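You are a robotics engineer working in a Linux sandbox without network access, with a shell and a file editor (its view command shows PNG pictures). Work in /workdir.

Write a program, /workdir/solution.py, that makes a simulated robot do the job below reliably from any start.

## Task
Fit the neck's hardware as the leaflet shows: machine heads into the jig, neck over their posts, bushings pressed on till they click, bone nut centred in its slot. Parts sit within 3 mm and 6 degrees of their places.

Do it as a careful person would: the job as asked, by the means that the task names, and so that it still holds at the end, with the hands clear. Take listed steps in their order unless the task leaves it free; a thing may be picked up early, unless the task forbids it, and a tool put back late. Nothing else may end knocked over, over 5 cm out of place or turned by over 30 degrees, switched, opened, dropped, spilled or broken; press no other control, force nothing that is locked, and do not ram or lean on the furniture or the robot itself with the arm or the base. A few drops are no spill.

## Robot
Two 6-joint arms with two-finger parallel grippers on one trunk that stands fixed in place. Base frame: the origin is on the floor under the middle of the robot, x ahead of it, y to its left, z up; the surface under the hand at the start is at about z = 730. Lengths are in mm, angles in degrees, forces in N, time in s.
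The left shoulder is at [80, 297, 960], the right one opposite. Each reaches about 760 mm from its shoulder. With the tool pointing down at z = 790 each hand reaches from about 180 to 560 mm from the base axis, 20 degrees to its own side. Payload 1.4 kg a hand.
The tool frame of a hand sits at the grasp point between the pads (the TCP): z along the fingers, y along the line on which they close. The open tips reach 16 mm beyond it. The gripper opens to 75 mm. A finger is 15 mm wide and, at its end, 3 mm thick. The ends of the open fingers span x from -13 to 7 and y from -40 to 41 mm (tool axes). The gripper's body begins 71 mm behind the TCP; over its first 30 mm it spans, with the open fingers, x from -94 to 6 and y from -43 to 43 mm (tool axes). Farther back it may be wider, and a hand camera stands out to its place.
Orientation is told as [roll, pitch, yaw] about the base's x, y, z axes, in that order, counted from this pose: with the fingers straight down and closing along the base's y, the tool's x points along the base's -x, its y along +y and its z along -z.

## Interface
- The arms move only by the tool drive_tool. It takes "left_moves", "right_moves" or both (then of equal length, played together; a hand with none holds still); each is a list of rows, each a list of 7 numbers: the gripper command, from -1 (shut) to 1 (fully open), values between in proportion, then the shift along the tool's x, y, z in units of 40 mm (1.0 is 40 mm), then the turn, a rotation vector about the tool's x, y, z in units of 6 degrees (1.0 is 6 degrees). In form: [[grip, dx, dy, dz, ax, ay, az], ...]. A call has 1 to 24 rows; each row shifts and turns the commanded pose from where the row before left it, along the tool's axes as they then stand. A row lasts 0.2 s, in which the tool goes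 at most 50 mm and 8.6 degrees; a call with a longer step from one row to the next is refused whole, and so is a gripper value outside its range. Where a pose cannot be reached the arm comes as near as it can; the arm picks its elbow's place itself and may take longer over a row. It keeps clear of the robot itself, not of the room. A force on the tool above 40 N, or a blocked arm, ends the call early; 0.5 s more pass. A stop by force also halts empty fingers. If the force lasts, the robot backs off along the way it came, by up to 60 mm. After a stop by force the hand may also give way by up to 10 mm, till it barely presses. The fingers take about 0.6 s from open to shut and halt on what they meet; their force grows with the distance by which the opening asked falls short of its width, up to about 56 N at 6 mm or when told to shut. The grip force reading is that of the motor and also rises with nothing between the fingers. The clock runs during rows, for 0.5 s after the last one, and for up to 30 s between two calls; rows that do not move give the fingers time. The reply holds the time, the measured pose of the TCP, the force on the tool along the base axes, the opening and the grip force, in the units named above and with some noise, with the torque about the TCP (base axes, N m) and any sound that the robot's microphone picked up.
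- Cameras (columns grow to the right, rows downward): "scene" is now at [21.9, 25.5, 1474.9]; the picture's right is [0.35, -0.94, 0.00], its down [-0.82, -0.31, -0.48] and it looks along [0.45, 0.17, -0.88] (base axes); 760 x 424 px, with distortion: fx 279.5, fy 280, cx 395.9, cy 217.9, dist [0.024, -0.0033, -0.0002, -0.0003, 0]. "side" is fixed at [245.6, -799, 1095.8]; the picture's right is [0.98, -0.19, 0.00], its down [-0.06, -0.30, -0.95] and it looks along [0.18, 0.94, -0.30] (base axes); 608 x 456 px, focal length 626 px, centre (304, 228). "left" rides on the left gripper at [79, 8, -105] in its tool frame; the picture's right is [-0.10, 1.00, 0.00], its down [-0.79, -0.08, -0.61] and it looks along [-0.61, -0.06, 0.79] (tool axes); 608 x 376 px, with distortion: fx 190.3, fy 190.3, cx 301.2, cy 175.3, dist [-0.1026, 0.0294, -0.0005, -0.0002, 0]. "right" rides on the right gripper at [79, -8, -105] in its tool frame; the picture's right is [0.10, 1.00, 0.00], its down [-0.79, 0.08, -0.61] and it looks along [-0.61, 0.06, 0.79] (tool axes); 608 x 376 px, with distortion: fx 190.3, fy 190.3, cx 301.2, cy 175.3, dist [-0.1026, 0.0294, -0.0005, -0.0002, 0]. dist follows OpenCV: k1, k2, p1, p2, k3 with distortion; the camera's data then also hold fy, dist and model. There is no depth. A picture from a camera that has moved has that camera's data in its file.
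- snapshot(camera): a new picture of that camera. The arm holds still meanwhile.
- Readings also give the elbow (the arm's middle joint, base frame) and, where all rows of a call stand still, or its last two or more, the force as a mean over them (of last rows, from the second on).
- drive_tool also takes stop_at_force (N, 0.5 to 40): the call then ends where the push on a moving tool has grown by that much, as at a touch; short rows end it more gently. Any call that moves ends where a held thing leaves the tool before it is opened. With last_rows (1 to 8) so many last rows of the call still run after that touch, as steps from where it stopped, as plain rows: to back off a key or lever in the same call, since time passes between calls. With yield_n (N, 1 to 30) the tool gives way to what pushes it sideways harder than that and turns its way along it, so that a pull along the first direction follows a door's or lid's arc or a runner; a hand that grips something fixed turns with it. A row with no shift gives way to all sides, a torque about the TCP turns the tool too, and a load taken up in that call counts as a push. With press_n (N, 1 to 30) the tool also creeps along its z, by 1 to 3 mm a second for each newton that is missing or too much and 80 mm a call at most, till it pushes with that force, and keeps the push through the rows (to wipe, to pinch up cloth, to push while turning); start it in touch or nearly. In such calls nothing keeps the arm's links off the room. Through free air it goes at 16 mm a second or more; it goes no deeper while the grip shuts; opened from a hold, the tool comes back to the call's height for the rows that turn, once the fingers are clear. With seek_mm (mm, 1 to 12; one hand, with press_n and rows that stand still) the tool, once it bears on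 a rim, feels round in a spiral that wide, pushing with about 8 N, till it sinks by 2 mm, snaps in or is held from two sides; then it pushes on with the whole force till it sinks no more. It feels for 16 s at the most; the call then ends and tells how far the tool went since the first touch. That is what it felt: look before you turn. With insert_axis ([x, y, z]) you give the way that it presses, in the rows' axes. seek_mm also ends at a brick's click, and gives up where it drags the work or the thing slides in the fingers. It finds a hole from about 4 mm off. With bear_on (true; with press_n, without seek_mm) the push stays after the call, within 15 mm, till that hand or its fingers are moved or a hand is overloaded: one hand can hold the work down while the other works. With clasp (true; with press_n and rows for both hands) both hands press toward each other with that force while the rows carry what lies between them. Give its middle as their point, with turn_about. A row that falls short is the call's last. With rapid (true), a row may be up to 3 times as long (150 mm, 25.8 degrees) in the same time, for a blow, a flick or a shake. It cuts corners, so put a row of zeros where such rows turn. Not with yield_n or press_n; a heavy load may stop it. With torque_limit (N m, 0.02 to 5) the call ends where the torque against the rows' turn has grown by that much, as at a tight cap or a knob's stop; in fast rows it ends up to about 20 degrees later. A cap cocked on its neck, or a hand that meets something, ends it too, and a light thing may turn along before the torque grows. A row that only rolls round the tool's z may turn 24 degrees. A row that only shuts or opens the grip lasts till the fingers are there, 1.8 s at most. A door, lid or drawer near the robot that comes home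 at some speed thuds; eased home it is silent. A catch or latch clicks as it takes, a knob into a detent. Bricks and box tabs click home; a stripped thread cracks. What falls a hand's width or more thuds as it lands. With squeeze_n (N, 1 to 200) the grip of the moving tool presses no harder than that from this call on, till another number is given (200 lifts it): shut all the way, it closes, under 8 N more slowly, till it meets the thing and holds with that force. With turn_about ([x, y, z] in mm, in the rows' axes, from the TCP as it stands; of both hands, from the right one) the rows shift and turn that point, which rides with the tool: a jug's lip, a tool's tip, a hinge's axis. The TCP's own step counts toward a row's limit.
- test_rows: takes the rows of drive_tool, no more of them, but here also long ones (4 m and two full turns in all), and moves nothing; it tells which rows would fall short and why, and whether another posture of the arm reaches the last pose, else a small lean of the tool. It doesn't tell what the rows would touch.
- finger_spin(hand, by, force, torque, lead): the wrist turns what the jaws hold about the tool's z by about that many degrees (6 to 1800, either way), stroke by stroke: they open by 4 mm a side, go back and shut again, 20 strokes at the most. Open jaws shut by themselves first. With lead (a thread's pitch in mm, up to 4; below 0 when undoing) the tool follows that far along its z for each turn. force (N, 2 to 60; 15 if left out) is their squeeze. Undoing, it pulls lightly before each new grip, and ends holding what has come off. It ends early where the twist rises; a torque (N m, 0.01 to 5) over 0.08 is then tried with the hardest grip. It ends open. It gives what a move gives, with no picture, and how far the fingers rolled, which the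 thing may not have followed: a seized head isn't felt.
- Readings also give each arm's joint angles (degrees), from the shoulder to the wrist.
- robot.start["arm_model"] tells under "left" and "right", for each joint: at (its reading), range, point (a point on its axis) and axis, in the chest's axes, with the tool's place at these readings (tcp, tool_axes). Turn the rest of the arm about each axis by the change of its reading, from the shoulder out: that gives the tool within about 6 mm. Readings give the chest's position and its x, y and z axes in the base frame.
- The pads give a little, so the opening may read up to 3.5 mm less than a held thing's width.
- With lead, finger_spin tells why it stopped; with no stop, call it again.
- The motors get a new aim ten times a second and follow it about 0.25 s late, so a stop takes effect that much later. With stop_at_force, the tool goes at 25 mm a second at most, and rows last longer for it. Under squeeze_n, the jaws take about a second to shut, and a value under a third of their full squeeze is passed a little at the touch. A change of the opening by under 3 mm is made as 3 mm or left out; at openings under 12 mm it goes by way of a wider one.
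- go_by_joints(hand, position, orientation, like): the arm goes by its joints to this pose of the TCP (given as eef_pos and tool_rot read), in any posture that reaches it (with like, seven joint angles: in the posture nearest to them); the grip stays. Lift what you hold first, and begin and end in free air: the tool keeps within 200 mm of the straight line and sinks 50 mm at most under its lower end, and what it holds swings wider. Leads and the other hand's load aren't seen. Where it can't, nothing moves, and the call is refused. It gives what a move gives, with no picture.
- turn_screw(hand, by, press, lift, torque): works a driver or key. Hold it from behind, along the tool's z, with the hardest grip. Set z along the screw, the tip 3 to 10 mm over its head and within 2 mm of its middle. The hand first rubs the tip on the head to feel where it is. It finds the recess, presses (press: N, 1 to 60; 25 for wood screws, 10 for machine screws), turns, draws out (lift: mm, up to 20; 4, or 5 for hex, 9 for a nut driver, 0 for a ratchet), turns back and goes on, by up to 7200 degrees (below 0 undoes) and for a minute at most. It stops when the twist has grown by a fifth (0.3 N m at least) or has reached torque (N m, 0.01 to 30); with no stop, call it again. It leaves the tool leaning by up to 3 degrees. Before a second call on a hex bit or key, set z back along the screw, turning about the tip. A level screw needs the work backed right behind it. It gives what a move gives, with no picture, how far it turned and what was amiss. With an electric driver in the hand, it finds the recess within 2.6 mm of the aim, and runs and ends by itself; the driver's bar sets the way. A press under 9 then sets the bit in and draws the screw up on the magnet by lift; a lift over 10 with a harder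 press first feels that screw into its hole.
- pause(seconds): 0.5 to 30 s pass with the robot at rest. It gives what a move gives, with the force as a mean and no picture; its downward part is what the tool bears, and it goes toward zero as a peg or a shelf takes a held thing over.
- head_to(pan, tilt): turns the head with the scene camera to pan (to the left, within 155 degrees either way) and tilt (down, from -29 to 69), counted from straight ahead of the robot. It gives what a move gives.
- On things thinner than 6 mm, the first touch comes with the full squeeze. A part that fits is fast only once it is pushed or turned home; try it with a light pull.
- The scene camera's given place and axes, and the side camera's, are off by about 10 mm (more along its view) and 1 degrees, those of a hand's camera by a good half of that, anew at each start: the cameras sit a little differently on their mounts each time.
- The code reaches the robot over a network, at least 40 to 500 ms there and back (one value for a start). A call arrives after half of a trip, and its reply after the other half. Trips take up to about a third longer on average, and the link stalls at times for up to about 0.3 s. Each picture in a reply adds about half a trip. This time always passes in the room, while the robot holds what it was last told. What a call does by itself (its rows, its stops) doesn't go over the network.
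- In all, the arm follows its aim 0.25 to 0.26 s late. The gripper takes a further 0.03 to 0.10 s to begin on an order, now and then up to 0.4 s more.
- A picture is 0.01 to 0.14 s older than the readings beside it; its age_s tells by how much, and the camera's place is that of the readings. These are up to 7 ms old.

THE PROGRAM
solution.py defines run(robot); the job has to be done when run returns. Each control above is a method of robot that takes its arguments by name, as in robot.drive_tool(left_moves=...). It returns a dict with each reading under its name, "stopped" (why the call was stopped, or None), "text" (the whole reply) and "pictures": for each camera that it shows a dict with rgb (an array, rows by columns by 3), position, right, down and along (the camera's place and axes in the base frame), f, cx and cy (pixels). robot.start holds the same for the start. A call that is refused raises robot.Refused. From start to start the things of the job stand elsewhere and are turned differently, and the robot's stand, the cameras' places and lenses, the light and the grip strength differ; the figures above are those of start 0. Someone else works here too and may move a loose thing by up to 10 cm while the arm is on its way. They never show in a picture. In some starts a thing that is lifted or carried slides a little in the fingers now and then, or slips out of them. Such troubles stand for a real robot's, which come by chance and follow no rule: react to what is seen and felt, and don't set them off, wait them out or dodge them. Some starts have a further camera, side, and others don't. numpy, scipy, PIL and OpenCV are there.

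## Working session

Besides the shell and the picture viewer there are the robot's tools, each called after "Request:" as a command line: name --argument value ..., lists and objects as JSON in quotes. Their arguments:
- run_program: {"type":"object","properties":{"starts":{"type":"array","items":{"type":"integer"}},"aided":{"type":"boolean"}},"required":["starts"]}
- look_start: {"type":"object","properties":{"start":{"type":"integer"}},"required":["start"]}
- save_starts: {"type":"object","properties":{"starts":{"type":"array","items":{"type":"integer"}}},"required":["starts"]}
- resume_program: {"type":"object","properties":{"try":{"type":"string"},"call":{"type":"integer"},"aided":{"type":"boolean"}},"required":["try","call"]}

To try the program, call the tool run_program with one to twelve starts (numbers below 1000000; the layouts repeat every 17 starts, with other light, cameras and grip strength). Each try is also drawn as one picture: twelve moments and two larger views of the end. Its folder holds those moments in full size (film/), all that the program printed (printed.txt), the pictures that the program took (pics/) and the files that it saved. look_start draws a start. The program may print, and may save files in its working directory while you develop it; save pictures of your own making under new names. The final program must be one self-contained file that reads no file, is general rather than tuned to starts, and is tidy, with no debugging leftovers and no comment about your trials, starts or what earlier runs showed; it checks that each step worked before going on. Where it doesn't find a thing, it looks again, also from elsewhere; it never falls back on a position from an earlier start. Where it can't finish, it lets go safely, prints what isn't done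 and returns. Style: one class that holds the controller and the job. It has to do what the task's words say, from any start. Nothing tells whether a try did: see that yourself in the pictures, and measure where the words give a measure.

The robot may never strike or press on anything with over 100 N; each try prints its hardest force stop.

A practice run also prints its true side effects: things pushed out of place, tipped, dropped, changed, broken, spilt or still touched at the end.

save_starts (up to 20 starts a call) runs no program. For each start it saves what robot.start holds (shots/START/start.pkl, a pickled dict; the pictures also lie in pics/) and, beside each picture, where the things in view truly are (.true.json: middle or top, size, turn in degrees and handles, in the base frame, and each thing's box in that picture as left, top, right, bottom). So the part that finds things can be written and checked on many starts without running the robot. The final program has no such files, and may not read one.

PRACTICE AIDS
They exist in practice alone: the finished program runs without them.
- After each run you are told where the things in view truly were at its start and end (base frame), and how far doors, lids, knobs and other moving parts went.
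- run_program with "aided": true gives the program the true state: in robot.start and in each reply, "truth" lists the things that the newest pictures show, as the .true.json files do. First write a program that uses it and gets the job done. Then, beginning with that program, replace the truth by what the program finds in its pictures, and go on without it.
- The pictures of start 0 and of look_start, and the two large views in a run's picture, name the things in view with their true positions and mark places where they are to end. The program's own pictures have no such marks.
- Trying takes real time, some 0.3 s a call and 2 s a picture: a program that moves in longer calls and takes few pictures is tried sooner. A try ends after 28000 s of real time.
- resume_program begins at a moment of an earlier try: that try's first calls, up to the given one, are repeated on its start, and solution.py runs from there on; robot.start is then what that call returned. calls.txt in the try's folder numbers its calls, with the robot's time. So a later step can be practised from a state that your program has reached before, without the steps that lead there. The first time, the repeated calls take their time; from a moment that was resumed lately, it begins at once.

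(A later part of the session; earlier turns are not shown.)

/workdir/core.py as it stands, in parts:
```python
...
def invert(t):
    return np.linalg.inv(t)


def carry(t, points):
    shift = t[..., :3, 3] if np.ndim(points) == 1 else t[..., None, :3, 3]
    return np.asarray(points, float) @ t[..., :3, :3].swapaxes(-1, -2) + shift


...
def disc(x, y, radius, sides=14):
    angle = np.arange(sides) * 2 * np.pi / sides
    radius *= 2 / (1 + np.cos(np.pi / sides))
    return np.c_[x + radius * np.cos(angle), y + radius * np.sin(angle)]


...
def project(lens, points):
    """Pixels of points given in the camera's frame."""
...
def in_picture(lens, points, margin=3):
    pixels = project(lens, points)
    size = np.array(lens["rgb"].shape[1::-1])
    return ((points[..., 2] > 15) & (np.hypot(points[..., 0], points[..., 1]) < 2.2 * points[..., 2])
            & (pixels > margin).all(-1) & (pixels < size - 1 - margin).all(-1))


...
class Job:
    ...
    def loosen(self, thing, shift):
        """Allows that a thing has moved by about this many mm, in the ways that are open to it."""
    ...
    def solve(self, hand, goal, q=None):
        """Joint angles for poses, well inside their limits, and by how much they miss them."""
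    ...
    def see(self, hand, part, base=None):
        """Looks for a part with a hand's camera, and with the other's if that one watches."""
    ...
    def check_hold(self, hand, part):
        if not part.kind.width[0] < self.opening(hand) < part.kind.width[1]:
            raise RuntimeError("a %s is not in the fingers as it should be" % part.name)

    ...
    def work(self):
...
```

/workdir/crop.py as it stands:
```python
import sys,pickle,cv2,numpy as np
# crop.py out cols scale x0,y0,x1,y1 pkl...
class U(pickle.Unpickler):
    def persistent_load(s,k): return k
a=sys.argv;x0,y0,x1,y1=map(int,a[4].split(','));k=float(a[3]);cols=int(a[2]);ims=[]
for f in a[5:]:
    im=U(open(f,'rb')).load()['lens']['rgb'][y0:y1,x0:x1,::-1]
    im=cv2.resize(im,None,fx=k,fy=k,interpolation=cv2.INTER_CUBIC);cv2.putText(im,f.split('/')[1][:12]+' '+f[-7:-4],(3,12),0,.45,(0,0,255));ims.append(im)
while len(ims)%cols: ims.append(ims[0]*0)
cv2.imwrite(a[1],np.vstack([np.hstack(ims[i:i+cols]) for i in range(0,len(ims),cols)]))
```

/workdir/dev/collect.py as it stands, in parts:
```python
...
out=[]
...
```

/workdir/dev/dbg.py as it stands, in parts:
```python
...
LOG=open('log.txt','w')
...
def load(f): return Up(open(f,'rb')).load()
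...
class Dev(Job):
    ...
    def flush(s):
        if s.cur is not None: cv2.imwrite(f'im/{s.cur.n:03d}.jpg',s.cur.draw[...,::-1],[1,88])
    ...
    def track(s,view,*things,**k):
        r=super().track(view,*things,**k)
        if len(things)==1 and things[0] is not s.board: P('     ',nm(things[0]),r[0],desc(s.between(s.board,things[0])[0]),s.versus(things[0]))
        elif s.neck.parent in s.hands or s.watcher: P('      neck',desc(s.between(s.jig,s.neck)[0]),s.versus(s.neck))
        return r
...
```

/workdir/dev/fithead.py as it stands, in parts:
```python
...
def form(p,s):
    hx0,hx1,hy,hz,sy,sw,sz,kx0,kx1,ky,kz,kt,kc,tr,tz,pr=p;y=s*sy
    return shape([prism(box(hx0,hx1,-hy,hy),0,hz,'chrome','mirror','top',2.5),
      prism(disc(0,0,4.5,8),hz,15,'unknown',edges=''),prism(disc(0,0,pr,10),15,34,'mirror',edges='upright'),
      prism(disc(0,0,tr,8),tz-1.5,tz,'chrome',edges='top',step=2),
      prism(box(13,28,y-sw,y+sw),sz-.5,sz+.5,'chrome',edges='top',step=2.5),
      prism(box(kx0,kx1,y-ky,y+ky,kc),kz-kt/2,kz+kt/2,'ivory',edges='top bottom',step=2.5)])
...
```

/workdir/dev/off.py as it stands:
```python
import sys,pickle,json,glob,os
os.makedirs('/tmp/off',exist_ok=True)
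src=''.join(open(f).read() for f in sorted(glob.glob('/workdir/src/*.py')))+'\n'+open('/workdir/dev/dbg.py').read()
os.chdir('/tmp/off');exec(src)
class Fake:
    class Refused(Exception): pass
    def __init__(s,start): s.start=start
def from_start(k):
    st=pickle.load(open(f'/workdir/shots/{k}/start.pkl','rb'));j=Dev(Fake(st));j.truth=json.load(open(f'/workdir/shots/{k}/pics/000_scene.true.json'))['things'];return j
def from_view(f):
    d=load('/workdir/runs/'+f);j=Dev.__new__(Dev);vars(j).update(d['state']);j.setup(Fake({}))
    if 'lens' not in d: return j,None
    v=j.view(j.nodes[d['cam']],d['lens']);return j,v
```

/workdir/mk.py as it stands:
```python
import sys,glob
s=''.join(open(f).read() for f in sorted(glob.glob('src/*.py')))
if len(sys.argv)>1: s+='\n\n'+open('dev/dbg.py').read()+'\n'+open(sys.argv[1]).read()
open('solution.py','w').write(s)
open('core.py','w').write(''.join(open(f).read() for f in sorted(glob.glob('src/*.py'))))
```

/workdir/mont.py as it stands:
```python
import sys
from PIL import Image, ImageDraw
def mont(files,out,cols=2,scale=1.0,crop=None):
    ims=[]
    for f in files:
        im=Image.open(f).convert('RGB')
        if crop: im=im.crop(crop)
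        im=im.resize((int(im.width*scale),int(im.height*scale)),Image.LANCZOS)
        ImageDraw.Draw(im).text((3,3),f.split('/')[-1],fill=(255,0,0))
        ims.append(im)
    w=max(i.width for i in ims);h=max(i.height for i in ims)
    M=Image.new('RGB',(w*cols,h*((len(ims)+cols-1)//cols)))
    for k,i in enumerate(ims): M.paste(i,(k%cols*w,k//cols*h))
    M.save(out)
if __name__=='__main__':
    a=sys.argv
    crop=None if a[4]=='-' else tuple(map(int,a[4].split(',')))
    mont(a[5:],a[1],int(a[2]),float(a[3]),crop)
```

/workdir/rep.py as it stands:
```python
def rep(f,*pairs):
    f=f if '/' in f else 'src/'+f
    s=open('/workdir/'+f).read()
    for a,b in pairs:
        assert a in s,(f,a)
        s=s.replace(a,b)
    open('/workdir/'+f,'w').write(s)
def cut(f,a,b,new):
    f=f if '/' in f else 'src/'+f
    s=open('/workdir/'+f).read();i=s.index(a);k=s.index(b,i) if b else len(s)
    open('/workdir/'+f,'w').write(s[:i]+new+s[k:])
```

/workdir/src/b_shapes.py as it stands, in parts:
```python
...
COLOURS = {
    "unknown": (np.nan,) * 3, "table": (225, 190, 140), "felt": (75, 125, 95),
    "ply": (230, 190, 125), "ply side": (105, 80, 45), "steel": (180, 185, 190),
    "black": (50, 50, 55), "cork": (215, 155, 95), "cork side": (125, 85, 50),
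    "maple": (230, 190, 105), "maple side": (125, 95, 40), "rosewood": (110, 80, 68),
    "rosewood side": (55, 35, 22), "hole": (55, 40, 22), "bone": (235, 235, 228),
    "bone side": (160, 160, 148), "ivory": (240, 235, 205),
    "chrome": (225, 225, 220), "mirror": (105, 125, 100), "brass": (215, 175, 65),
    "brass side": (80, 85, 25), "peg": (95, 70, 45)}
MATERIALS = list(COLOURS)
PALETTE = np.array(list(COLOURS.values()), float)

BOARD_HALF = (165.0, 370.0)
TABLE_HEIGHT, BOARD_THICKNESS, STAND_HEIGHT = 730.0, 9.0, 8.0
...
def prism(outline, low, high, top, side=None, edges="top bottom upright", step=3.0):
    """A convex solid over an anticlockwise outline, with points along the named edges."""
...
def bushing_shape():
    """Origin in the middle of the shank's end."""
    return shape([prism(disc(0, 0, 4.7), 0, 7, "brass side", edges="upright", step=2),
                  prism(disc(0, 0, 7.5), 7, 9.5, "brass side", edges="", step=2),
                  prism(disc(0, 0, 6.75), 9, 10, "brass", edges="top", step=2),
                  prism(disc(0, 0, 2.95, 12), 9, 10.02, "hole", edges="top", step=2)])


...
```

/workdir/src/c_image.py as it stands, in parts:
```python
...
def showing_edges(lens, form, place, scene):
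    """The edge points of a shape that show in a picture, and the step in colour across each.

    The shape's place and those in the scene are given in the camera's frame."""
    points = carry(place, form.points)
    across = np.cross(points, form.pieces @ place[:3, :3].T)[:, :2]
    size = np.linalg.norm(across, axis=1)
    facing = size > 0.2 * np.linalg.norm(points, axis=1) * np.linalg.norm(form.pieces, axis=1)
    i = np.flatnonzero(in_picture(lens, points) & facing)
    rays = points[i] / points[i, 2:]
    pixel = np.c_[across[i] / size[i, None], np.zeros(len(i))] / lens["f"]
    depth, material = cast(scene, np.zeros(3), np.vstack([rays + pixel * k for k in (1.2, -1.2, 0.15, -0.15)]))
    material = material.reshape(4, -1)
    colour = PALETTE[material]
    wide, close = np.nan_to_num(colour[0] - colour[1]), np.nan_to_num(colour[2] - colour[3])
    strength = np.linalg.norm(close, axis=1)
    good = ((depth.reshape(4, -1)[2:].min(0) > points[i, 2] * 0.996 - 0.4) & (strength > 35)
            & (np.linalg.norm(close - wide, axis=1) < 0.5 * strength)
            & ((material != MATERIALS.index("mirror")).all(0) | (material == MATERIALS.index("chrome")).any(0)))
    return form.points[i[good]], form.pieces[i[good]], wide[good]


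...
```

View /workdir/v/a.png

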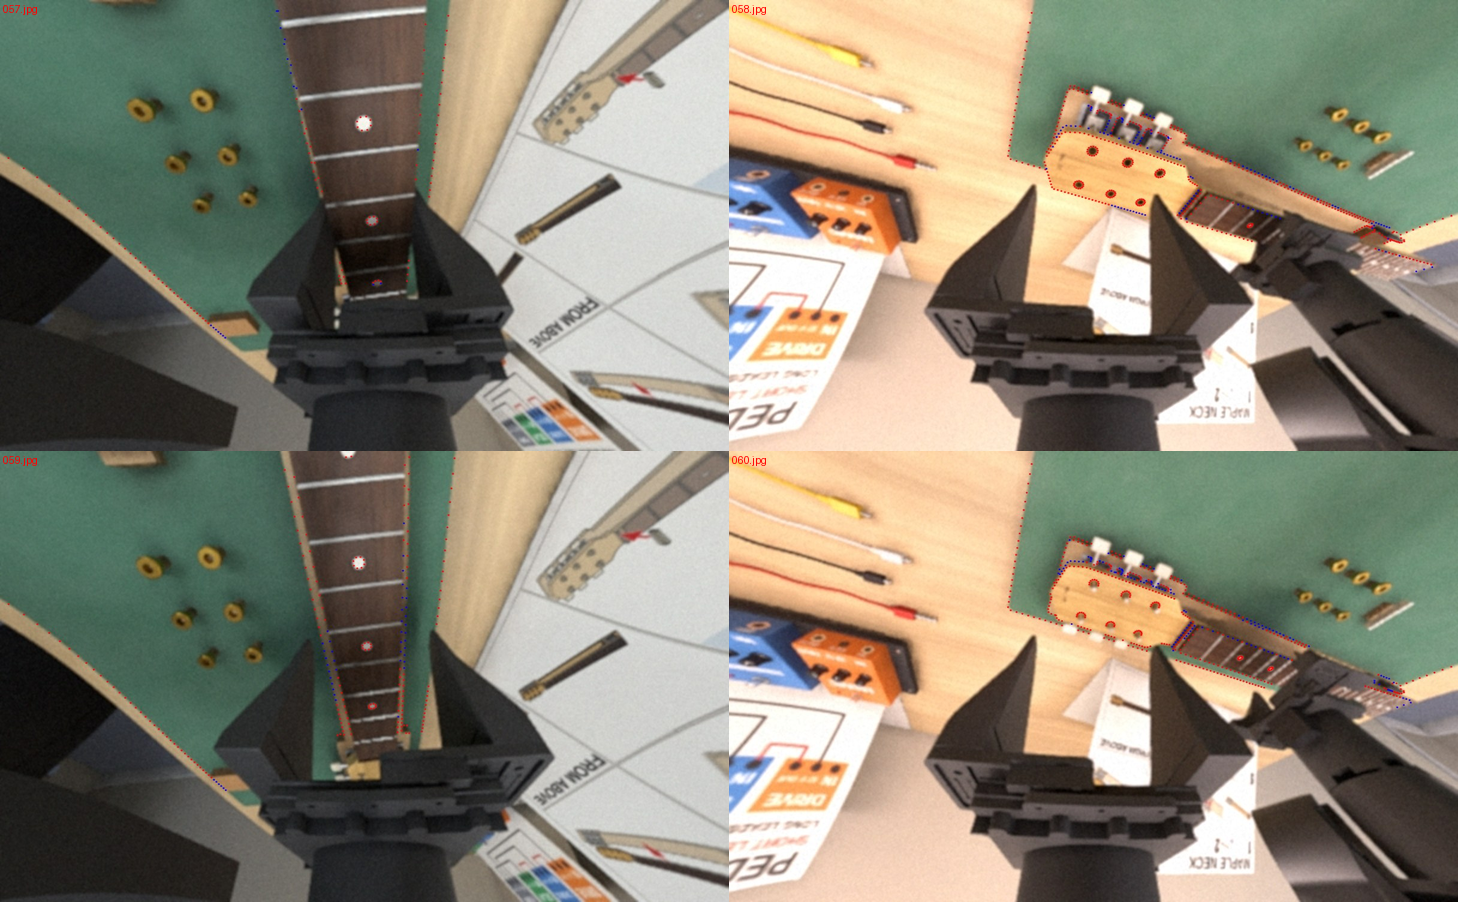

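View /workdir/v/b.png

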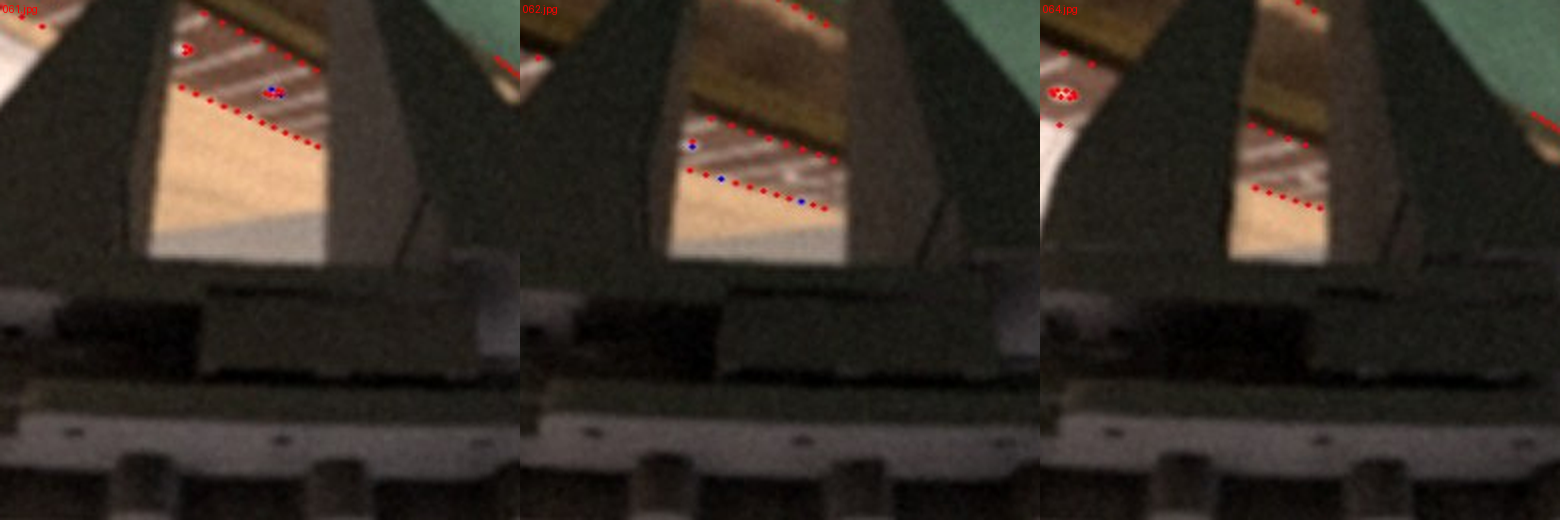

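```bash
cd /workdir && python mont.py v/b.png 3 3 520,220,690,390 runs/022_start9/im/06{2,3,4}.jpg; python crop.py v/c.png 3 6 260,110,345,195 runs/022_start9/im/06{2,3,4}.pkl; python mont.py v/b.png 1 1 - v/b.png v/c.png
```

```text
(no output)
```

View /workdir/v/b.png

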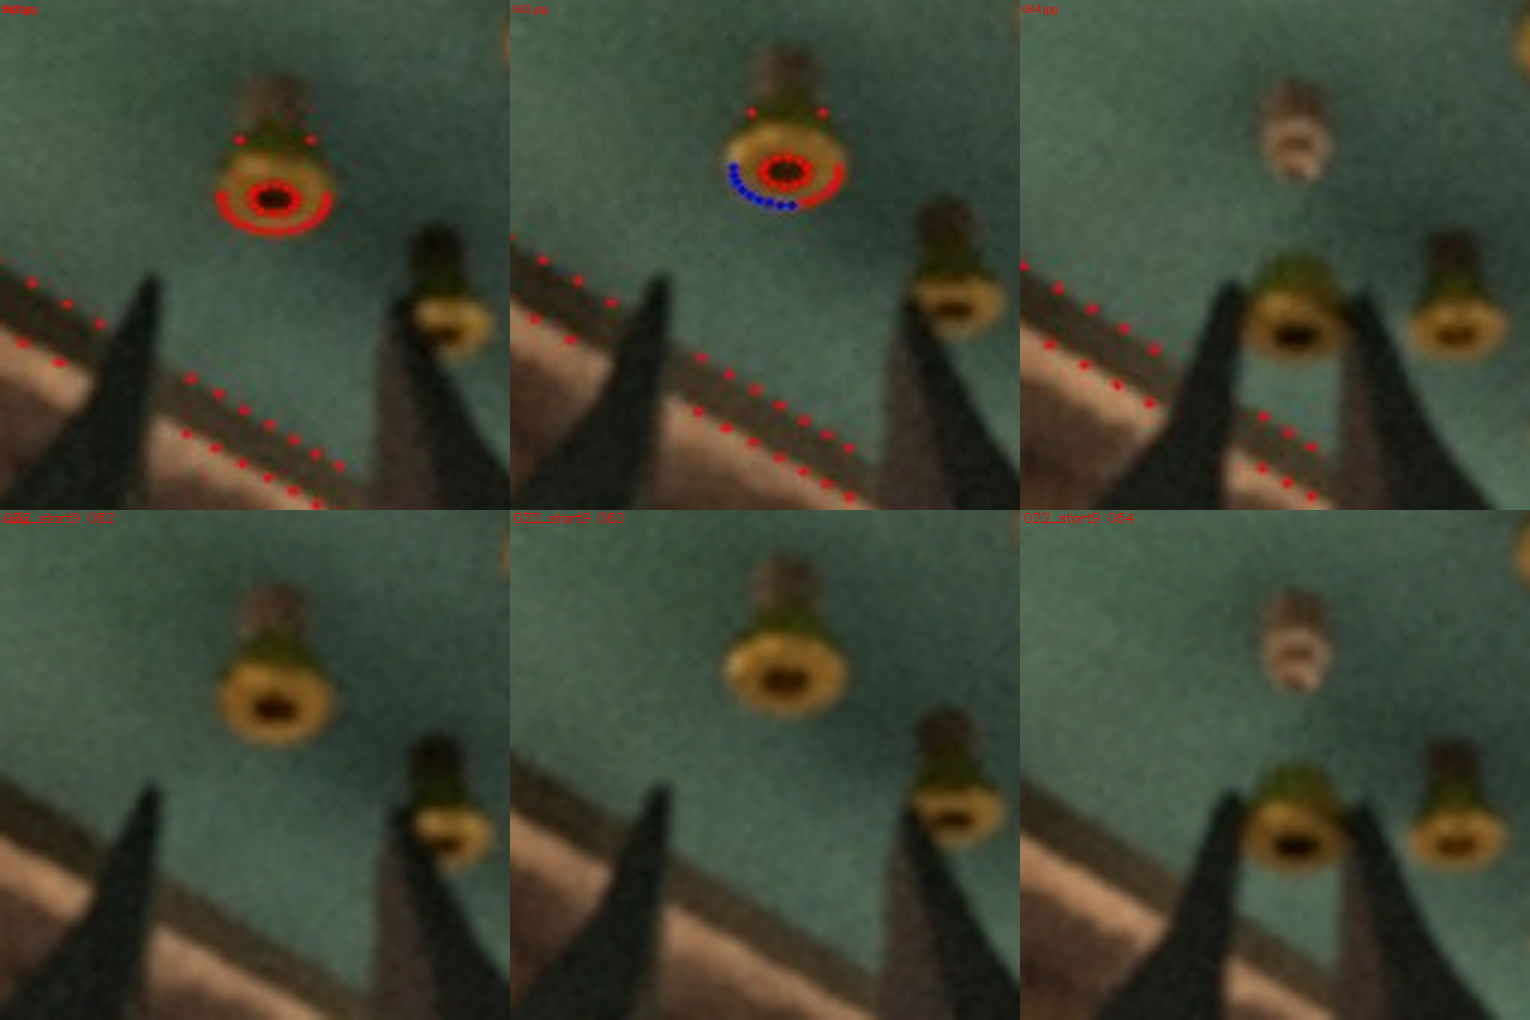

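```bash
cd /workdir && cat dev/collect.py dev/fitshape.py dev/edgestat.py; ls runs
```

```text
# gathers views with fitted camera poses (board frame) and the parts lying about
exec(open('/workdir/dev/off.py').read())
out=[]
for f in sys.argv[2:]:
    j,v=from_view(f[5:])
    if v.camera.name=='scene' or not j.jig.found: continue
    j.jig.form=CONST['JF']
    if not j.track(v,j.board,j.jig,j.neck).any(): continue
    sc=[(t.name,t.number,t.form is TREBLE,j.between(j.board,t)[0],t.parent.name if t.parent else None) for t in j.things]
    out.append(dict(f=f,lens=v.lens,eye=j.between(j.board,v.camera)[0],things=sc,hands=[(j.between(j.board,h)[0],j.opening(h)) for h in j.hands],truth=j.truth))
pickle.dump(out,open('/workdir/'+sys.argv[1],'wb'));print(len(out))
exec(open('/workdir/dev/off.py').read())
def fit(files,which,form,P0,sigpose,maxd=300,iters=6,sig0=1.,sel=lambda par:True,label=lambda pts:np.round(pts[:,2],0)):
    V=sum([pickle.load(open('/workdir/'+f,'rb')) for f in files],[]);names=list(P0);p=np.array(list(P0.values()),float)
    FF={'board':CONST['OF'],'jig':CONST['JF'],'neck':CONST['KF'],'bushing':CONST['BF'],'nut':CONST['NF']};I=[]
    for v in V:
        v['im']=cv2.GaussianBlur(v['lens']['rgb'].astype('f4'),(0,0),.6)
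        for n,num,t,q,par in v['things']:
            if n==which and sel(par): I.append([v,num,q,np.zeros(6)])
    mk=lambda p:form(**dict(zip(names,p)))
    for it in range(iters):
        F=mk(p);D=np.array([(mk(p+e*1e-5).points-F.points)/1e-5 for e in np.eye(len(p))]);A=np.diag(np.ones(len(p))/sig0**2);b=np.zeros(len(p));keep=[];st={}
        for e in I:
            v,num,q,sh=e;back=invert(v['eye']);pl=back@q@twist(sh)
            sc=[(FF.get(n) or (TREBLE if t else BASS),back@qq) for n,k,t,qq,par in v['things'] if k!=num]+[(gripper_shape(o,1.),back@h) for h,o in v['hands']]+[(F,pl)]
            pts,pc,steps=showing_edges(v['lens'],F,pl,sc);ok=np.linalg.norm(carry(pl,pts),axis=1)<maxd;pts,pc,steps=pts[ok],pc[ok],steps[ok]
            if len(pts)<10: continue
            idx=[np.abs(F.points-x).sum(1).argmin() for x in pts]
            px,nr,ln,mo=edge_motion(v['lens'],pl,pts,pc);off,cl=edge_offsets(v['im'],px,nr,steps,3 if it<3 else 2)
            m=np.einsum('ni,nik->nk',nr,mo);R=np.einsum('nk,pnk->np',m[:,:3],D[:,idx]);w=cl*np.minimum(ln,5)/5/.5**2/(1+(off/.6)**2)
            m=np.c_[m,-np.clip(steps.mean(1)/120,-1,1)];pr=np.r_[sigpose,.15]**-2.
            H=np.linalg.inv(m.T@(m*w[:,None])+np.diag(pr));B=R.T@(m*w[:,None]);g=m.T@(w*off)-pr*np.r_[sh,0]
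            A+=R.T@(R*w[:,None])-B@H@B.T;b+=R.T@(w*off)-B@H@g;keep.append((e,H,B,g))
            for a,o,c,l in zip(label(pts),off,cl,ln): st.setdefault(str(a),[]).append((l,l*c*(abs(o)<1),l*c*(abs(o)<1)*o*o))
        x=np.linalg.solve(A,b);p=p+x
        for e,H,B,g in keep: e[3]=e[3]+(H@(g-B.T@x))[:6]
    print(len(keep),{n:f'{a:.2f}+-{s:.2f}' for n,a,s in zip(names,p,np.sqrt(np.diag(np.linalg.inv(A))))})
    print({k:'%.0f %.2f %.2f'%(np.sum(v,0)[0],np.sum(v,0)[1]/np.sum(v,0)[0],np.sqrt(np.sum(v,0)[2]/np.sum(v,0)[1])) for k,v in st.items()},six(np.mean([e[0][3] for e in keep],0)))
exec(open('/workdir/dev/off.py').read())
V=pickle.load(open('/workdir/'+sys.argv[1],'rb'));which=sys.argv[2]
FF={'board':CONST['OF'],'jig':CONST['JF'],'neck':CONST['KF'],'bushing':CONST['BF'],'nut':CONST['NF']}
F=FF[which];st={}
for v in V:
    im=cv2.GaussianBlur(v['lens']['rgb'].astype('f4'),(0,0),.6);back=invert(v['eye'])
    sc=[(FF.get(n) or (TREBLE if t else BASS),back@q) for n,num,t,q,par in v['things']]+[(gripper_shape(o,1.),back@h) for h,o in v['hands']]
    for n,num,t,q,par in v['things']:
        if n!=which: continue
        pl=back@q;pts,pc,steps=showing_edges(v['lens'],F,pl,sc)
        if len(pts)<5: continue
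        px,nr,ln,mo=edge_motion(v['lens'],pl,pts,pc);off,cl=edge_offsets(im,px,nr,steps,2.5);m=np.einsum('ni,nik->nk',nr,mo)
        dist=np.linalg.norm(carry(pl,pts),axis=1)
        for a,b,o,c,l,mm,s_,d in zip(pts,pc,off,cl,ln,m,steps,dist):
            if d>300: continue
            u=b/np.linalg.norm(b);out=np.cross(u,UP)
            key=(round(a[2],1) if abs(u[2])<.5 else -1,)+((tuple(out[:2].round(1)+0),round(float(out@a))) if which in('neck','jig','nut') else (round(np.hypot(*a[:2])),))+(int(round(np.linalg.norm(s_),-1)),)
            st.setdefault(key,[]).append((l,c,o,mm[:3]@out,mm[2]))
for k in sorted(st):
    a=np.array(st[k]);L=a[:,0].sum()
    if L<float(sys.argv[3]): continue
    w=a[:,0]*a[:,1];R=a[:,3:];x=np.linalg.solve(R.T@(R*w[:,None])+np.eye(2)*5,R.T@(w*a[:,2]))
    print(str(k).replace('np.float64',''),'len %.0f clear %.2f hit %.2f'%(L,w.sum()/L,(w*(abs(a[:,2])<1)).sum()/L),'out,up',x.round(2))
002_start1
003_start0
004_start0
004_start5
005_start0
006_start0
006_start1
006_start2
006_start4
006_start9
007_start0
007_start5
008_start0
009_start0
009_start5
010_start0
010_start5
011_start0
012_start0
013_start0
014_start0
015_start0
016_start8
017_start0
017_start11
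017_start3
017_start8
018_start0
018_start16
018_start8
019_start5
020_start5
020_start9
021_start5
021_start9
022_start9
```

```bash
cd /workdir && python dev/collect.py v/bu.pkl runs/022_start9/im/06{1,2,3}.pkl runs/022_start9/im/049.pkl runs/022_start9/im/05{1,3}.pkl runs/021_start5/im/00{4,5,6}.pkl runs/021_start9/im/00{4,5,6}.pkl runs/021_start5/im/04{3,4,5}.pkl && cat > t.py <<'E'
exec(open('/workdir/dev/off.py').read())
V=pickle.load(open('/workdir/v/bu.pkl','rb'))
for v in V:
    back=invert(v['eye']);im=v['lens']['rgb'].astype('f4');out=[]
    for n,num,t,q,par in v['things']:
        if n!='bushing':continue
        pl=back@q
        if np.linalg.norm(pl[:3,3])>260 or not in_picture(v['lens'],pl[None,:3,3],20)[0]: continue
        def ring(r,z):
            px=project(v['lens'],carry(pl,np.c_[disc(0,0,r,16),np.full(16,z)])).astype('f4')
            return np.median(cv2.remap(im,px[None],None,1)[0],0)
        out.append(np.r_[ring(5.2,10),ring(.5,10),ring(16,10)])
    if out: print(v['f'][5:],len(out),np.median(out,0).round(),np.min(out,0)[:3].round())
E
python t.py
```

```text
15
022_start9/im/061.pkl 6 [109.  90.  48.  89.  58.  16.  65.  84.  67.] [95. 81. 44.]
022_start9/im/062.pkl 6 [99. 81. 38. 70. 44. 14. 58. 72. 58.] [70. 56. 22.]
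022_start9/im/063.pkl 6 [100.  81.  40.  75.  53.  19.  58.  74.  62.] [79. 56. 22.]
022_start9/im/049.pkl 6 [195. 175.  98. 125.  99.  28.  90. 131. 110.] [166. 146.  84.]
022_start9/im/051.pkl 6 [164. 143.  78. 104.  72.  13.  85. 126. 105.] [139. 132.  69.]
022_start9/im/053.pkl 6 [166. 144.  76.  95.  63.   9.  86. 127. 106.] [154. 135.  72.]
021_start5/im/006.pkl 5 [227. 206. 115.  74.  52.  12.  85. 116.  95.] [154. 127.  62.]
021_start9/im/006.pkl 6 [180. 175. 115. 192. 184. 116.  87. 123. 104.] [128. 117.  80.]
021_start5/im/043.pkl 6 [213. 179.  91.  76.  45.   3.  92. 127. 104.] [188. 160.  75.]
021_start5/im/044.pkl 6 [197. 159.  76.  62.  35.   0.  92. 129. 105.] [170. 143.  66.]
021_start5/im/045.pkl 6 [203. 166.  79.  70.  40.   0.  96. 135. 110.] [172. 148.  66.]
```

```bash
cd /workdir && cat > t.py <<'E'
from rep import *
rep('b_shapes.py',('"brass": (215, 175, 65)','"brass": (170, 135, 50)'),('"brass side": (80, 85, 25)','"brass side": (70, 70, 15)'),
('''                  prism(disc(0, 0, 7.5), 7, 9.5, "brass side", edges="", step=2),
                  prism(disc(0, 0, 6.75), 9, 10, "brass", edges="top", step=2),
''','''                  prism(disc(0, 0, 7.3), 7.8, 9.6, "brass", edges="top bottom", step=2),
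'''),('prism(disc(0, 0, 2.95, 12), 9, 10.02, "hole"','prism(disc(0, 0, 2.95, 12), 9, 10, "hole"'))
E
python t.py; cat > t.py <<'E'
exec(open('/workdir/dev/off.py').read())
import shutil
for n in (61,62,63,64):
    j,v=from_view(f'022_start9/im/{n:03d}.pkl');j.track(v,j.board,j.jig,j.neck);b=j.nodes[19];j.track(v,b);j.flush();shutil.copy(f'im/{v.n:03d}.jpg',f'/workdir/v/o{n}.jpg')
LOG.flush();os.system('grep bush log.txt')
E
python t.py;python mont.py v/b.png 4 2.3 520,220,690,390 v/o6{1,2,3,4}.jpg
```

```text
    match bush19 [0.58] [45.] surp 1.8 [-0.22 -0.43 -1.11 -0.01 -0.17  0.  ]
    match bush19 [0.85] [45.] surp 0.7 [-1.69 -1.16 -0.63 -0.07  0.07  0.13]
      bush19 True [0.3 -18.0 7.4 y0.1 l0.0] err [ 0.3 -0.  -0.6] true bras [394.0, 82.0, 752.0] y90.0 l0
    match bush19 [0.79] [51.] surp 0.6 [ 0.14  0.38 -0.09 -0.1   0.08  0.1 ]
      bush19 True [0.1 -17.9 7.7 y0.1 l0.0] err [ 0.1  0.1 -0.3] true bras [394.0, 82.0, 752.0] y90.0 l0
    match bush19 [0.84] [51.] surp 0.5 [ 0.28  0.1  -0.15 -0.09  0.14  0.16]
      bush19 True [0.0 -18.0 7.8 y0.2 l0.1] err [ 0.   0.  -0.2] true bras [394.0, 82.0, 752.0] y90.0 l0
    match bush19 [0.42] [35.] surp 0.8 [-0.23  0.39  0.21 -0.32  0.27 -0.38]
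    match bush19 [0.52] [37.] surp 0.7 [-0.93 -0.3   0.34 -4.35  4.3   0.05]
      bush19 True [0.9 -16.6 28.5 y-0.1 l0.0] err [-0.1 -0.6  0.5] true bras [395.0, 84.0, 772.0] y90.0 l0
```

View /workdir/v/b.png

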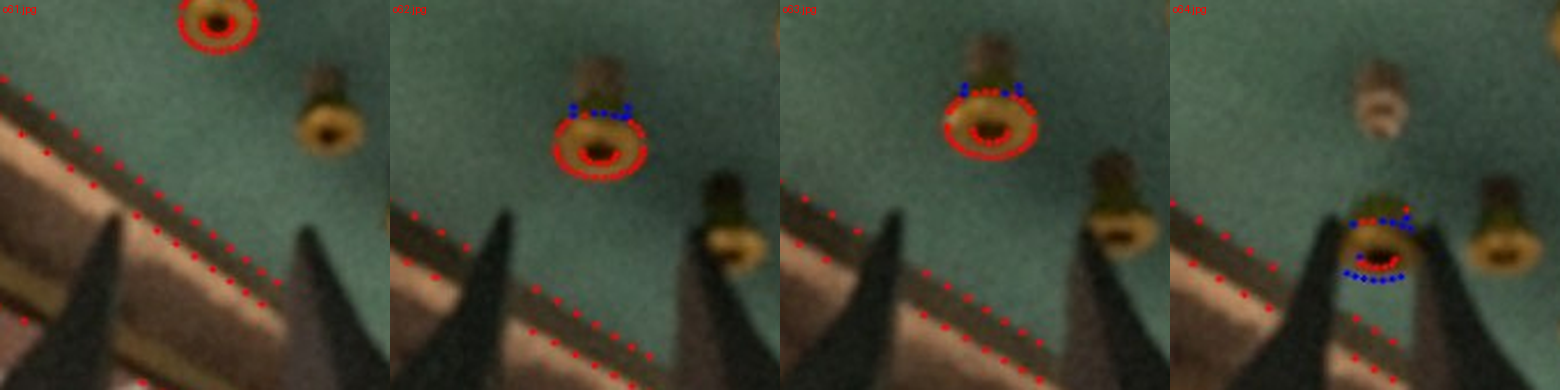

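```bash
cd /workdir && cat > t.py <<'E'
from rep import *
rep('b_shapes.py',('7.8, 9.6, "brass"','7.8, 9.8, "brass"'),('prism(disc(0, 0, 2.95, 12), 9, 10, "hole"','prism(disc(0, 0, 2.95, 12), 9, 9.82, "hole"'),
('''PALETTE = np.array(list(COLOURS.values()), float)
''','''PALETTE = np.array(list(COLOURS.values()), float)
GLEAM = PALETTE * [[0.015 * name.startswith("brass")] for name in MATERIALS]   # how its brightness varies
'''))
rep('c_image.py',('''    return form.points[i[good]], form.pieces[i[good]], wide[good]
''','''    gleam, wide = GLEAM[material[:2, good]], wide[good]
    steady = np.linalg.solve(np.eye(3) + np.einsum("sni,snj->nij", gleam, gleam), wide[..., None])[..., 0]
    steady *= ((steady * wide).sum(1) / ((steady ** 2).sum(1) + 1e-9))[:, None]
    return form.points[i[good]], form.pieces[i[good]], steady
'''),('''    gleam, wide = GLEAM[material[:2, good]], wide[good]''','''    gleam, wide = np.nan_to_num(GLEAM[material[:2, good]]), wide[good]'''))
E
python t.py; cat > t.py <<'E'
exec(open('/workdir/dev/off.py').read())
import shutil
for n in (61,62,63,64):
    j,v=from_view(f'022_start9/im/{n:03d}.pkl');j.track(v,j.board,j.jig,j.neck);b=j.nodes[19];j.track(v,b);j.flush();shutil.copy(f'im/{v.n:03d}.jpg',f'/workdir/v/o{n}.jpg')
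LOG.flush();os.system('grep bush log.txt')
E
python t.py; cat > dev/y3.py <<'E'
RESUME='022_start9/im/c216.pkl'
MAXTROUBLE=1
def wh(s,hand,part,shift,base=None):
    s.check_hold(hand,part);s.loosen(part,shift);s.see(hand,part,base)
Dev.watch_held=wh
def script(j):
    j.troubles=0
    j.work()
E
python mk.py dev/y3.py; tail -22 runs/022_start9/calls.txt | head -5; wc -l runs/022_start9/calls.txt
```

```text
    match bush19 [0.55] [42.] surp 1.7 [-0.01 -0.49 -1.3   0.01 -0.14  0.  ]
    match bush19 [0.83] [42.] surp 0.7 [-2.07 -1.65 -0.36 -0.05  0.05  0.2 ]
      bush19 True [-0.1 -18.5 7.6 y0.2 l0.0] err [-0.1 -0.5 -0.4] true bras [394.0, 82.0, 752.0] y90.0 l0
    match bush19 [0.72] [49.] surp 0.4 [ 0.01  0.25 -0.06 -0.09  0.07  0.07]
      bush19 True [-0.0 -18.0 7.7 y0.0 l0.1] err [-0.  -0.  -0.3] true bras [394.0, 82.0, 752.0] y90.0 l0
    match bush19 [0.68] [49.] surp 0.4 [ 0.23  0.16 -0.32 -0.1   0.11  0.53]
      bush19 True [0.0 -17.9 7.6 y0.5 l0.1] err [ 0.   0.1 -0.4] true bras [394.0, 82.0, 752.0] y90.0 l0
    match bush19 [0.7] [35.] surp 0.9 [-0.25  0.39 -0.1  -0.73  0.63 -0.2 ]
      bush19 True [0.9 -16.6 28.2 y0.1 l0.5] err [-0.1 -0.5  0.2] true bras [395.0, 84.0, 772.0] y90.0 l0
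214 386.5 s drive_tool
215 386.6 s snapshot
216 387.2 s snapshot
217 388.0 s test_rows
218 393.5 s drive_tool
235 runs/022_start9/calls.txt
```

Request:
resume_program --try "022_start9" --call 216 --aided true

```text
start 9: the program ran to its end; ended at 793 s after 233 calls; force stops 1, the hardest at 40 N; side effects: neck maple is still touched; neck bush is still touched; picture: runs/023_start9/film.png
truly, at the start (base frame, mm): maple guitar neck middle [276.0, 97.0, 765.0], turned -90.0 degrees; treble machine head middle [370.0, 27.0, 757.0], turned -86.0 degrees; treble machine head middle [370.0, -24.0, 757.0], turned -95.0 degrees; treble machine head middle [370.0, -79.0, 757.0], turned -88.0 degrees; bass machine head middle [375.0, -135.0, 757.0], turned 138.0 degrees; bass machine head middle [280.0, -285.0, 753.0], turned 172.0 degrees; bass machine head middle [357.0, -235.0, 757.0], turned -74.0 degrees; bone string nut middle [373.0, 220.0, 752.0], turned -90.0 degrees; brass bushing middle [352.0, 162.0, 752.0], turned 90.0 degrees; brass bushing middle [352.0, 122.0, 752.0], turned 90.0 degrees; brass bushing middle [352.0, 82.0, 752.0], turned 90.0 degrees; brass bushing middle [394.0, 162.0, 752.0], turned 90.0 degrees; brass bushing middle [394.0, 122.0, 752.0], turned 90.0 degrees; brass bushing middle [394.0, 82.0, 752.0], turned 90.0 degrees; green job board middle [394.0, 100.0, 741.0], turned -90.0 degrees; headstock jig middle [490.0, 106.0, 758.0], turned -90.0 degrees
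truly, at the end (base frame, mm): maple guitar neck middle [489.0, 98.0, 777.0], turned -90.0 degrees; treble machine head middle [454.0, -145.0, 772.0], turned -89.0 degrees; treble machine head middle [453.0, -182.0, 772.0], turned -90.0 degrees; treble machine head middle [454.0, -108.0, 772.0], turned -90.0 degrees; bass machine head middle [528.0, -181.0, 772.0], turned -90.0 degrees; bass machine head middle [528.0, -144.0, 772.0], turned -90.0 degrees; bass machine head middle [528.0, -107.0, 772.0], turned -90.0 degrees; bone string nut middle [373.0, 220.0, 752.0], turned -90.0 degrees; brass bushing middle [352.0, 162.0, 752.0], turned 90.0 degrees; brass bushing middle [470.0, -105.0, 779.0], turned 60.0 degrees; brass bushing middle [512.0, -179.0, 779.0], turned 60.0 degrees; brass bushing middle [470.0, -180.0, 783.0], turned 43.0 degrees; brass bushing middle [512.0, -142.0, 779.0], turned 59.0 degrees; brass bushing middle [511.0, -105.0, 779.0], turned 59.0 degrees; white power plug middle [532.0, -414.0, 736.0], turned 91.0 degrees; yellow power plug middle [493.0, -449.0, 736.0], turned 92.0 degrees

    ~~~~~~~~~~~~~~~~~^^
  File "solution.py", line 1425, in fit_bushings
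    self.fit("a bushing", choose, head, BUSHING_SEAT)
    ~~~~~~~~^^^^^^^^^^^^^^^^^^^^^^^^^^^^^^^^^^^^^^^^^
  File "solution.py", line 1390, in fit
    if self.carry_on(choose(), base, seat):
       ~~~~~~~~~~~~~^^^^^^^^^^^^^^^^^^^^^^
  File "solution.py", line 1559, in carry_on
    if s.troubles>=globals().get('MAXTROUBLE',99): raise KeyError('too much trouble: %s'%e)
                                                   ^^^^^^^^^^^^^^^^^^^^^^^^^^^^^^^^^^^^^^^^
KeyError: 'too much trouble: the right arm was stopped: None'
```

```bash
cd /workdir; grep -vE "match boar" runs/023_start9/log.txt | cut -c1-170 | awk 'NR<=62'
```

```text
MARK carry call=216 t=386.5
PLAN bush19 [386.9 97.5 747.9 y0.1 l0.0] right from [385.1 95.7 767.7 y45 t20] to bass9 [499.8 -92.3 792.7 y15 t20] cpu 0.8
    moved 18 short [-0.13  0.13  0.3  -0.3  -0.04 -0.44] [-0.5  0.8 -2. ] F [0.9, 0.0, -0.3]
    moved 15 short [-0.14 -0.18  0.02  0.05 -0.22 -0.05] [ 0.6 -0.4  1.4] F [-0.9, -0.6, -0.2]
VIEW 61 right t=401.2 call=222 cpu=1 [384.7 95.9 821.8 y45 t20]
    match bush19 [0.61] [41.] surp 1.8 [-0.2  -0.42 -1.12  0.03 -0.18  0.  ]
      bush19 True [1.9 -17.2 6.9 y0.0 l0.0] err [ 1.9  0.8 -1.1] true bras [394.0, 82.0, 752.0] y90.0 l0
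    moved 5 short [-0.07  0.29 -0.34  0.44 -0.13 -0.15] [-0.2 -0.8 -1.2] F [1.9, 2.0, -0.5]
VIEW 62 right t=404.1 call=224 cpu=2 [389.4 101.8 786.1 y45 t22]
    match bush19 [0.57] [49.] surp 0.9 [-0.36  0.26  0.02 -0.15 -0.03 -0.01]
    match bush19 [0.69] [49.] surp 0.4 [-1.04  0.47 -0.16 -0.12  0.09  0.58]
      bush19 True [0.8 -16.7 6.8 y0.6 l0.1] err [ 0.8  1.3 -1.2] true bras [394.0, 82.0, 752.0] y90.0 l0
    trim 1.7 -> [0.55 0.37] yaw 0.15 2 kicks [1.4 1.2 2.2 1.4 1.5 1.4]
    moved 7 short [-0.03  0.25  0.04 -0.07  0.01  0.  ] [-0.3 -0.8 -2.3] F [-0.9, 0.3, -0.1]
    moved 2 short [-0.01  0.26 -0.02 -0.01  0.   -0.  ] [-0.4 -0.6 -2.2] F [-0.1, 0.7, -0.9]
    moved 3 short [-0.1  -0.45  0.35 -0.2  -0.08  0.06] [ 0.6 -0.3  2.4] F [-0.9, -1.3, -0.4]
VIEW 63 right t=414.2 call=230 cpu=2 [387.5 101.5 782.4 y46 t22]
    match bush19 [0.78] [50.] surp 0.4 [ 0.05  0.23 -0.13 -0.15  0.08  0.04]
      bush19 True [0.8 -16.6 6.8 y0.6 l0.1] err [ 0.8  1.4 -1.2] true bras [394.0, 82.0, 752.0] y90.0 l0
    trim 0.5 -> [ 0.17 -0.41] yaw 0.02 0 kicks [1.4 1.2 2.2 1.4 1.5 1.4]
    moved 6 short [-0.01 -0.04  0.03  0.   -0.01  0.01] [ 0.  -0.1  0.2] F [-1.3, -1.4, -0.1]
   in hand bush19 [ 0.18 -0.5  -0.25]
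    fingers 0 -> 13.6
    moved 5 short [-0.01 -0.38  0.81 -0.21 -0.1  -0.02] [-1.8 -1.8 -0.5] F [0.0, 0.6, -0.3]
VIEW 64 right t=421.3 call=234 cpu=3 [385.6 98.7 787.0 y46 t20]
    match bush19 [0.76] [38.] surp 0.9 [-0.36  0.24 -0.34 -0.63  0.59 -0.48]
      bush19 True [2.3 -14.8 27.2 y0.1 l0.7] err [ 1.3  1.3 -0.8] true bras [395.0, 84.0, 772.0] y90.0 l0
    moved 16 short [-0.01 -0.   -0.25 -0.05  0.09 -0.3 ] [1.6 0.  1.3] F [0.5, 0.8, -0.3]
VIEW 65 right t=426.6 call=236 cpu=4 [498.1 -91.6 834.4 y15 t20]
    match bass9 [1.] [21.] surp 0.5 [-0.3   0.34 -0.02 -0.03 -0.05 -0.22]
      bass9 True [116.9 -205.9 15.0 y-0.2 l0.1] err [-0.1  0.1  0.5] true bass [527.0, -108.0, 772.0] y-91.0 l0
    match bush19 [0.68] [41.] surp 0.5 [-0.11  0.07 -0.11 -0.51  0.47 -0.32]
      bush19 True [115.7 -204.6 73.9 y-30.6 l1.1] err [ 1.8  0.4 -1.1] true bras [508.0, -105.0, 819.0] y60.0 l1
    moved 6 short [-0.1   0.11  0.41 -0.38  0.07 -0.01] [-0.5 -1.4 -2.6] F [0.6, -0.4, -0.1]
VIEW 66 right t=430.5 call=238 cpu=5 [500.8 -90.0 820.9 y16 t22]
    match bass9 [0.84] [17.] surp 0.5 [ 0.11 -0.03  0.03 -0.01 -0.16 -0.07]
      bass9 True [117.0 -206.0 15.0 y-0.3 l0.2] err [-0.1 -0.   0.6] true bass [527.0, -108.0, 772.0] y-91.0 l0
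    match bush19 [0.66] [41.] surp 0.4 [-0.    0.06 -0.07 -0.52  0.46  0.1 ]
      bush19 True [120.0 -203.3 60.6 y-30.0 l0.6] err [ 2.   0.6 -1.4] true bras [512.0, -104.0, 806.0] y60.0 l3
    trim 1.5 -> [-0.11  0.1 ] yaw 0.07 1 kicks [1.4 1.2 2.2 1.4 1.4 1.4]
VIEW 67 right t=434.2 call=241 cpu=6 [500.9 -90.9 820.7 y16 t22]
    match bass9 [0.98] [17.] surp 0.4 [ 0.08  0.03  0.03 -0.02 -0.09 -0.06]
      bass9 True [117.1 -206.0 15.0 y-0.3 l0.2] err [-0.  -0.1  0.6] true bass [527.0, -108.0, 772.0] y-91.0 l0
    match bush19 [0.66] [41.] surp 0.4 [-0.    0.04 -0.07 -0.45  0.42 -0.04]
      bush19 True [119.9 -205.5 60.3 y-30.2 l0.3] err [ 2.   0.6 -1.7] true bras [512.0, -106.0, 806.0] y60.0 l2
    trim 0.7 -> [-0.    0.32] yaw 0.17 1 kicks [1.4 1.1 2.2 1.4 1.4 1.4]
    moved 11 short [ 0.05  2.44  0.47 -2.06 -0.01  0.11] [ -1.2  -0.  -21.2] F [-3.3, -1.3, 8.5]
    moved 4 short [-0.08  0.25  0.02  0.01 -0.02 -0.  ] [-0.4 -0.9 -2.2] F [1.9, 1.1, -0.4]
    moved 4 short [-0.04  0.22 -0.35  0.17  0.02 -0.31] [ 0.9 -0.3 -0.3] F [1.1, 0.1, 0.2]
VIEW 68 right t=444.3 call=246 cpu=7 [498.8 -91.1 818.7 y15 t24]
    match bass9 [0.5] [17.] surp 0.5 [ 0.1  -0.01  0.05 -0.   -0.11 -0.04]
      bass9 False [117.1 -206.0 15.0 y-0.3 l0.2] err [ 0.  -0.1  0.6] true bass [527.0, -108.0, 772.0] y-91.0 l0
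    match bush19 [0.6] [41.] surp 0.5 [-0.06 -0.04 -0.18 -0.66  0.6  -0.06]
    match bush19 [0.55] [43.] surp 0.5 [-0.32 -0.34 -0.15 -4.21  2.49  0.19]
      bush19 True [118.2 -205.2 58.3 y-30.7 l0.4] err [ 2.2  0.8 -1.7] true bras [510.0, -106.0, 804.0] y60.0 l4
    trim 1.2 -> [0.08 0.22] yaw 0.32 1 kicks [1.5 1.1 1.9 1.4 1.4 1.4]
VIEW 69 right t=446.6 call=248 cpu=8 [499.7 -91.7 818.9 y16 t24]
    match bass9 [0.89] [17.] surp 0.6 [ 0.06  0.02  0.04 -0.02 -0.17 -0.01]
      bass9 True [117.2 -206.0 15.0 y-0.3 l0.4] err [ 0.1 -0.1  0.6] true bass [527.0, -108.0, 772.0] y-91.0 l0
    match bush19 [0.53] [42.] surp 0.4 [-0.05  0.01 -0.08 -0.43  0.36 -0.11]
    match bush19 [0.57] [41.] surp 0.4 [-0.32 -0.12 -0.04 -3.12  2.02  0.16]
      bush19 True [119.3 -205.3 58.4 y-30.2 l0.1] err [ 2.3  0.7 -1.6] true bras [511.0, -106.0, 804.0] y60.0 l4
```

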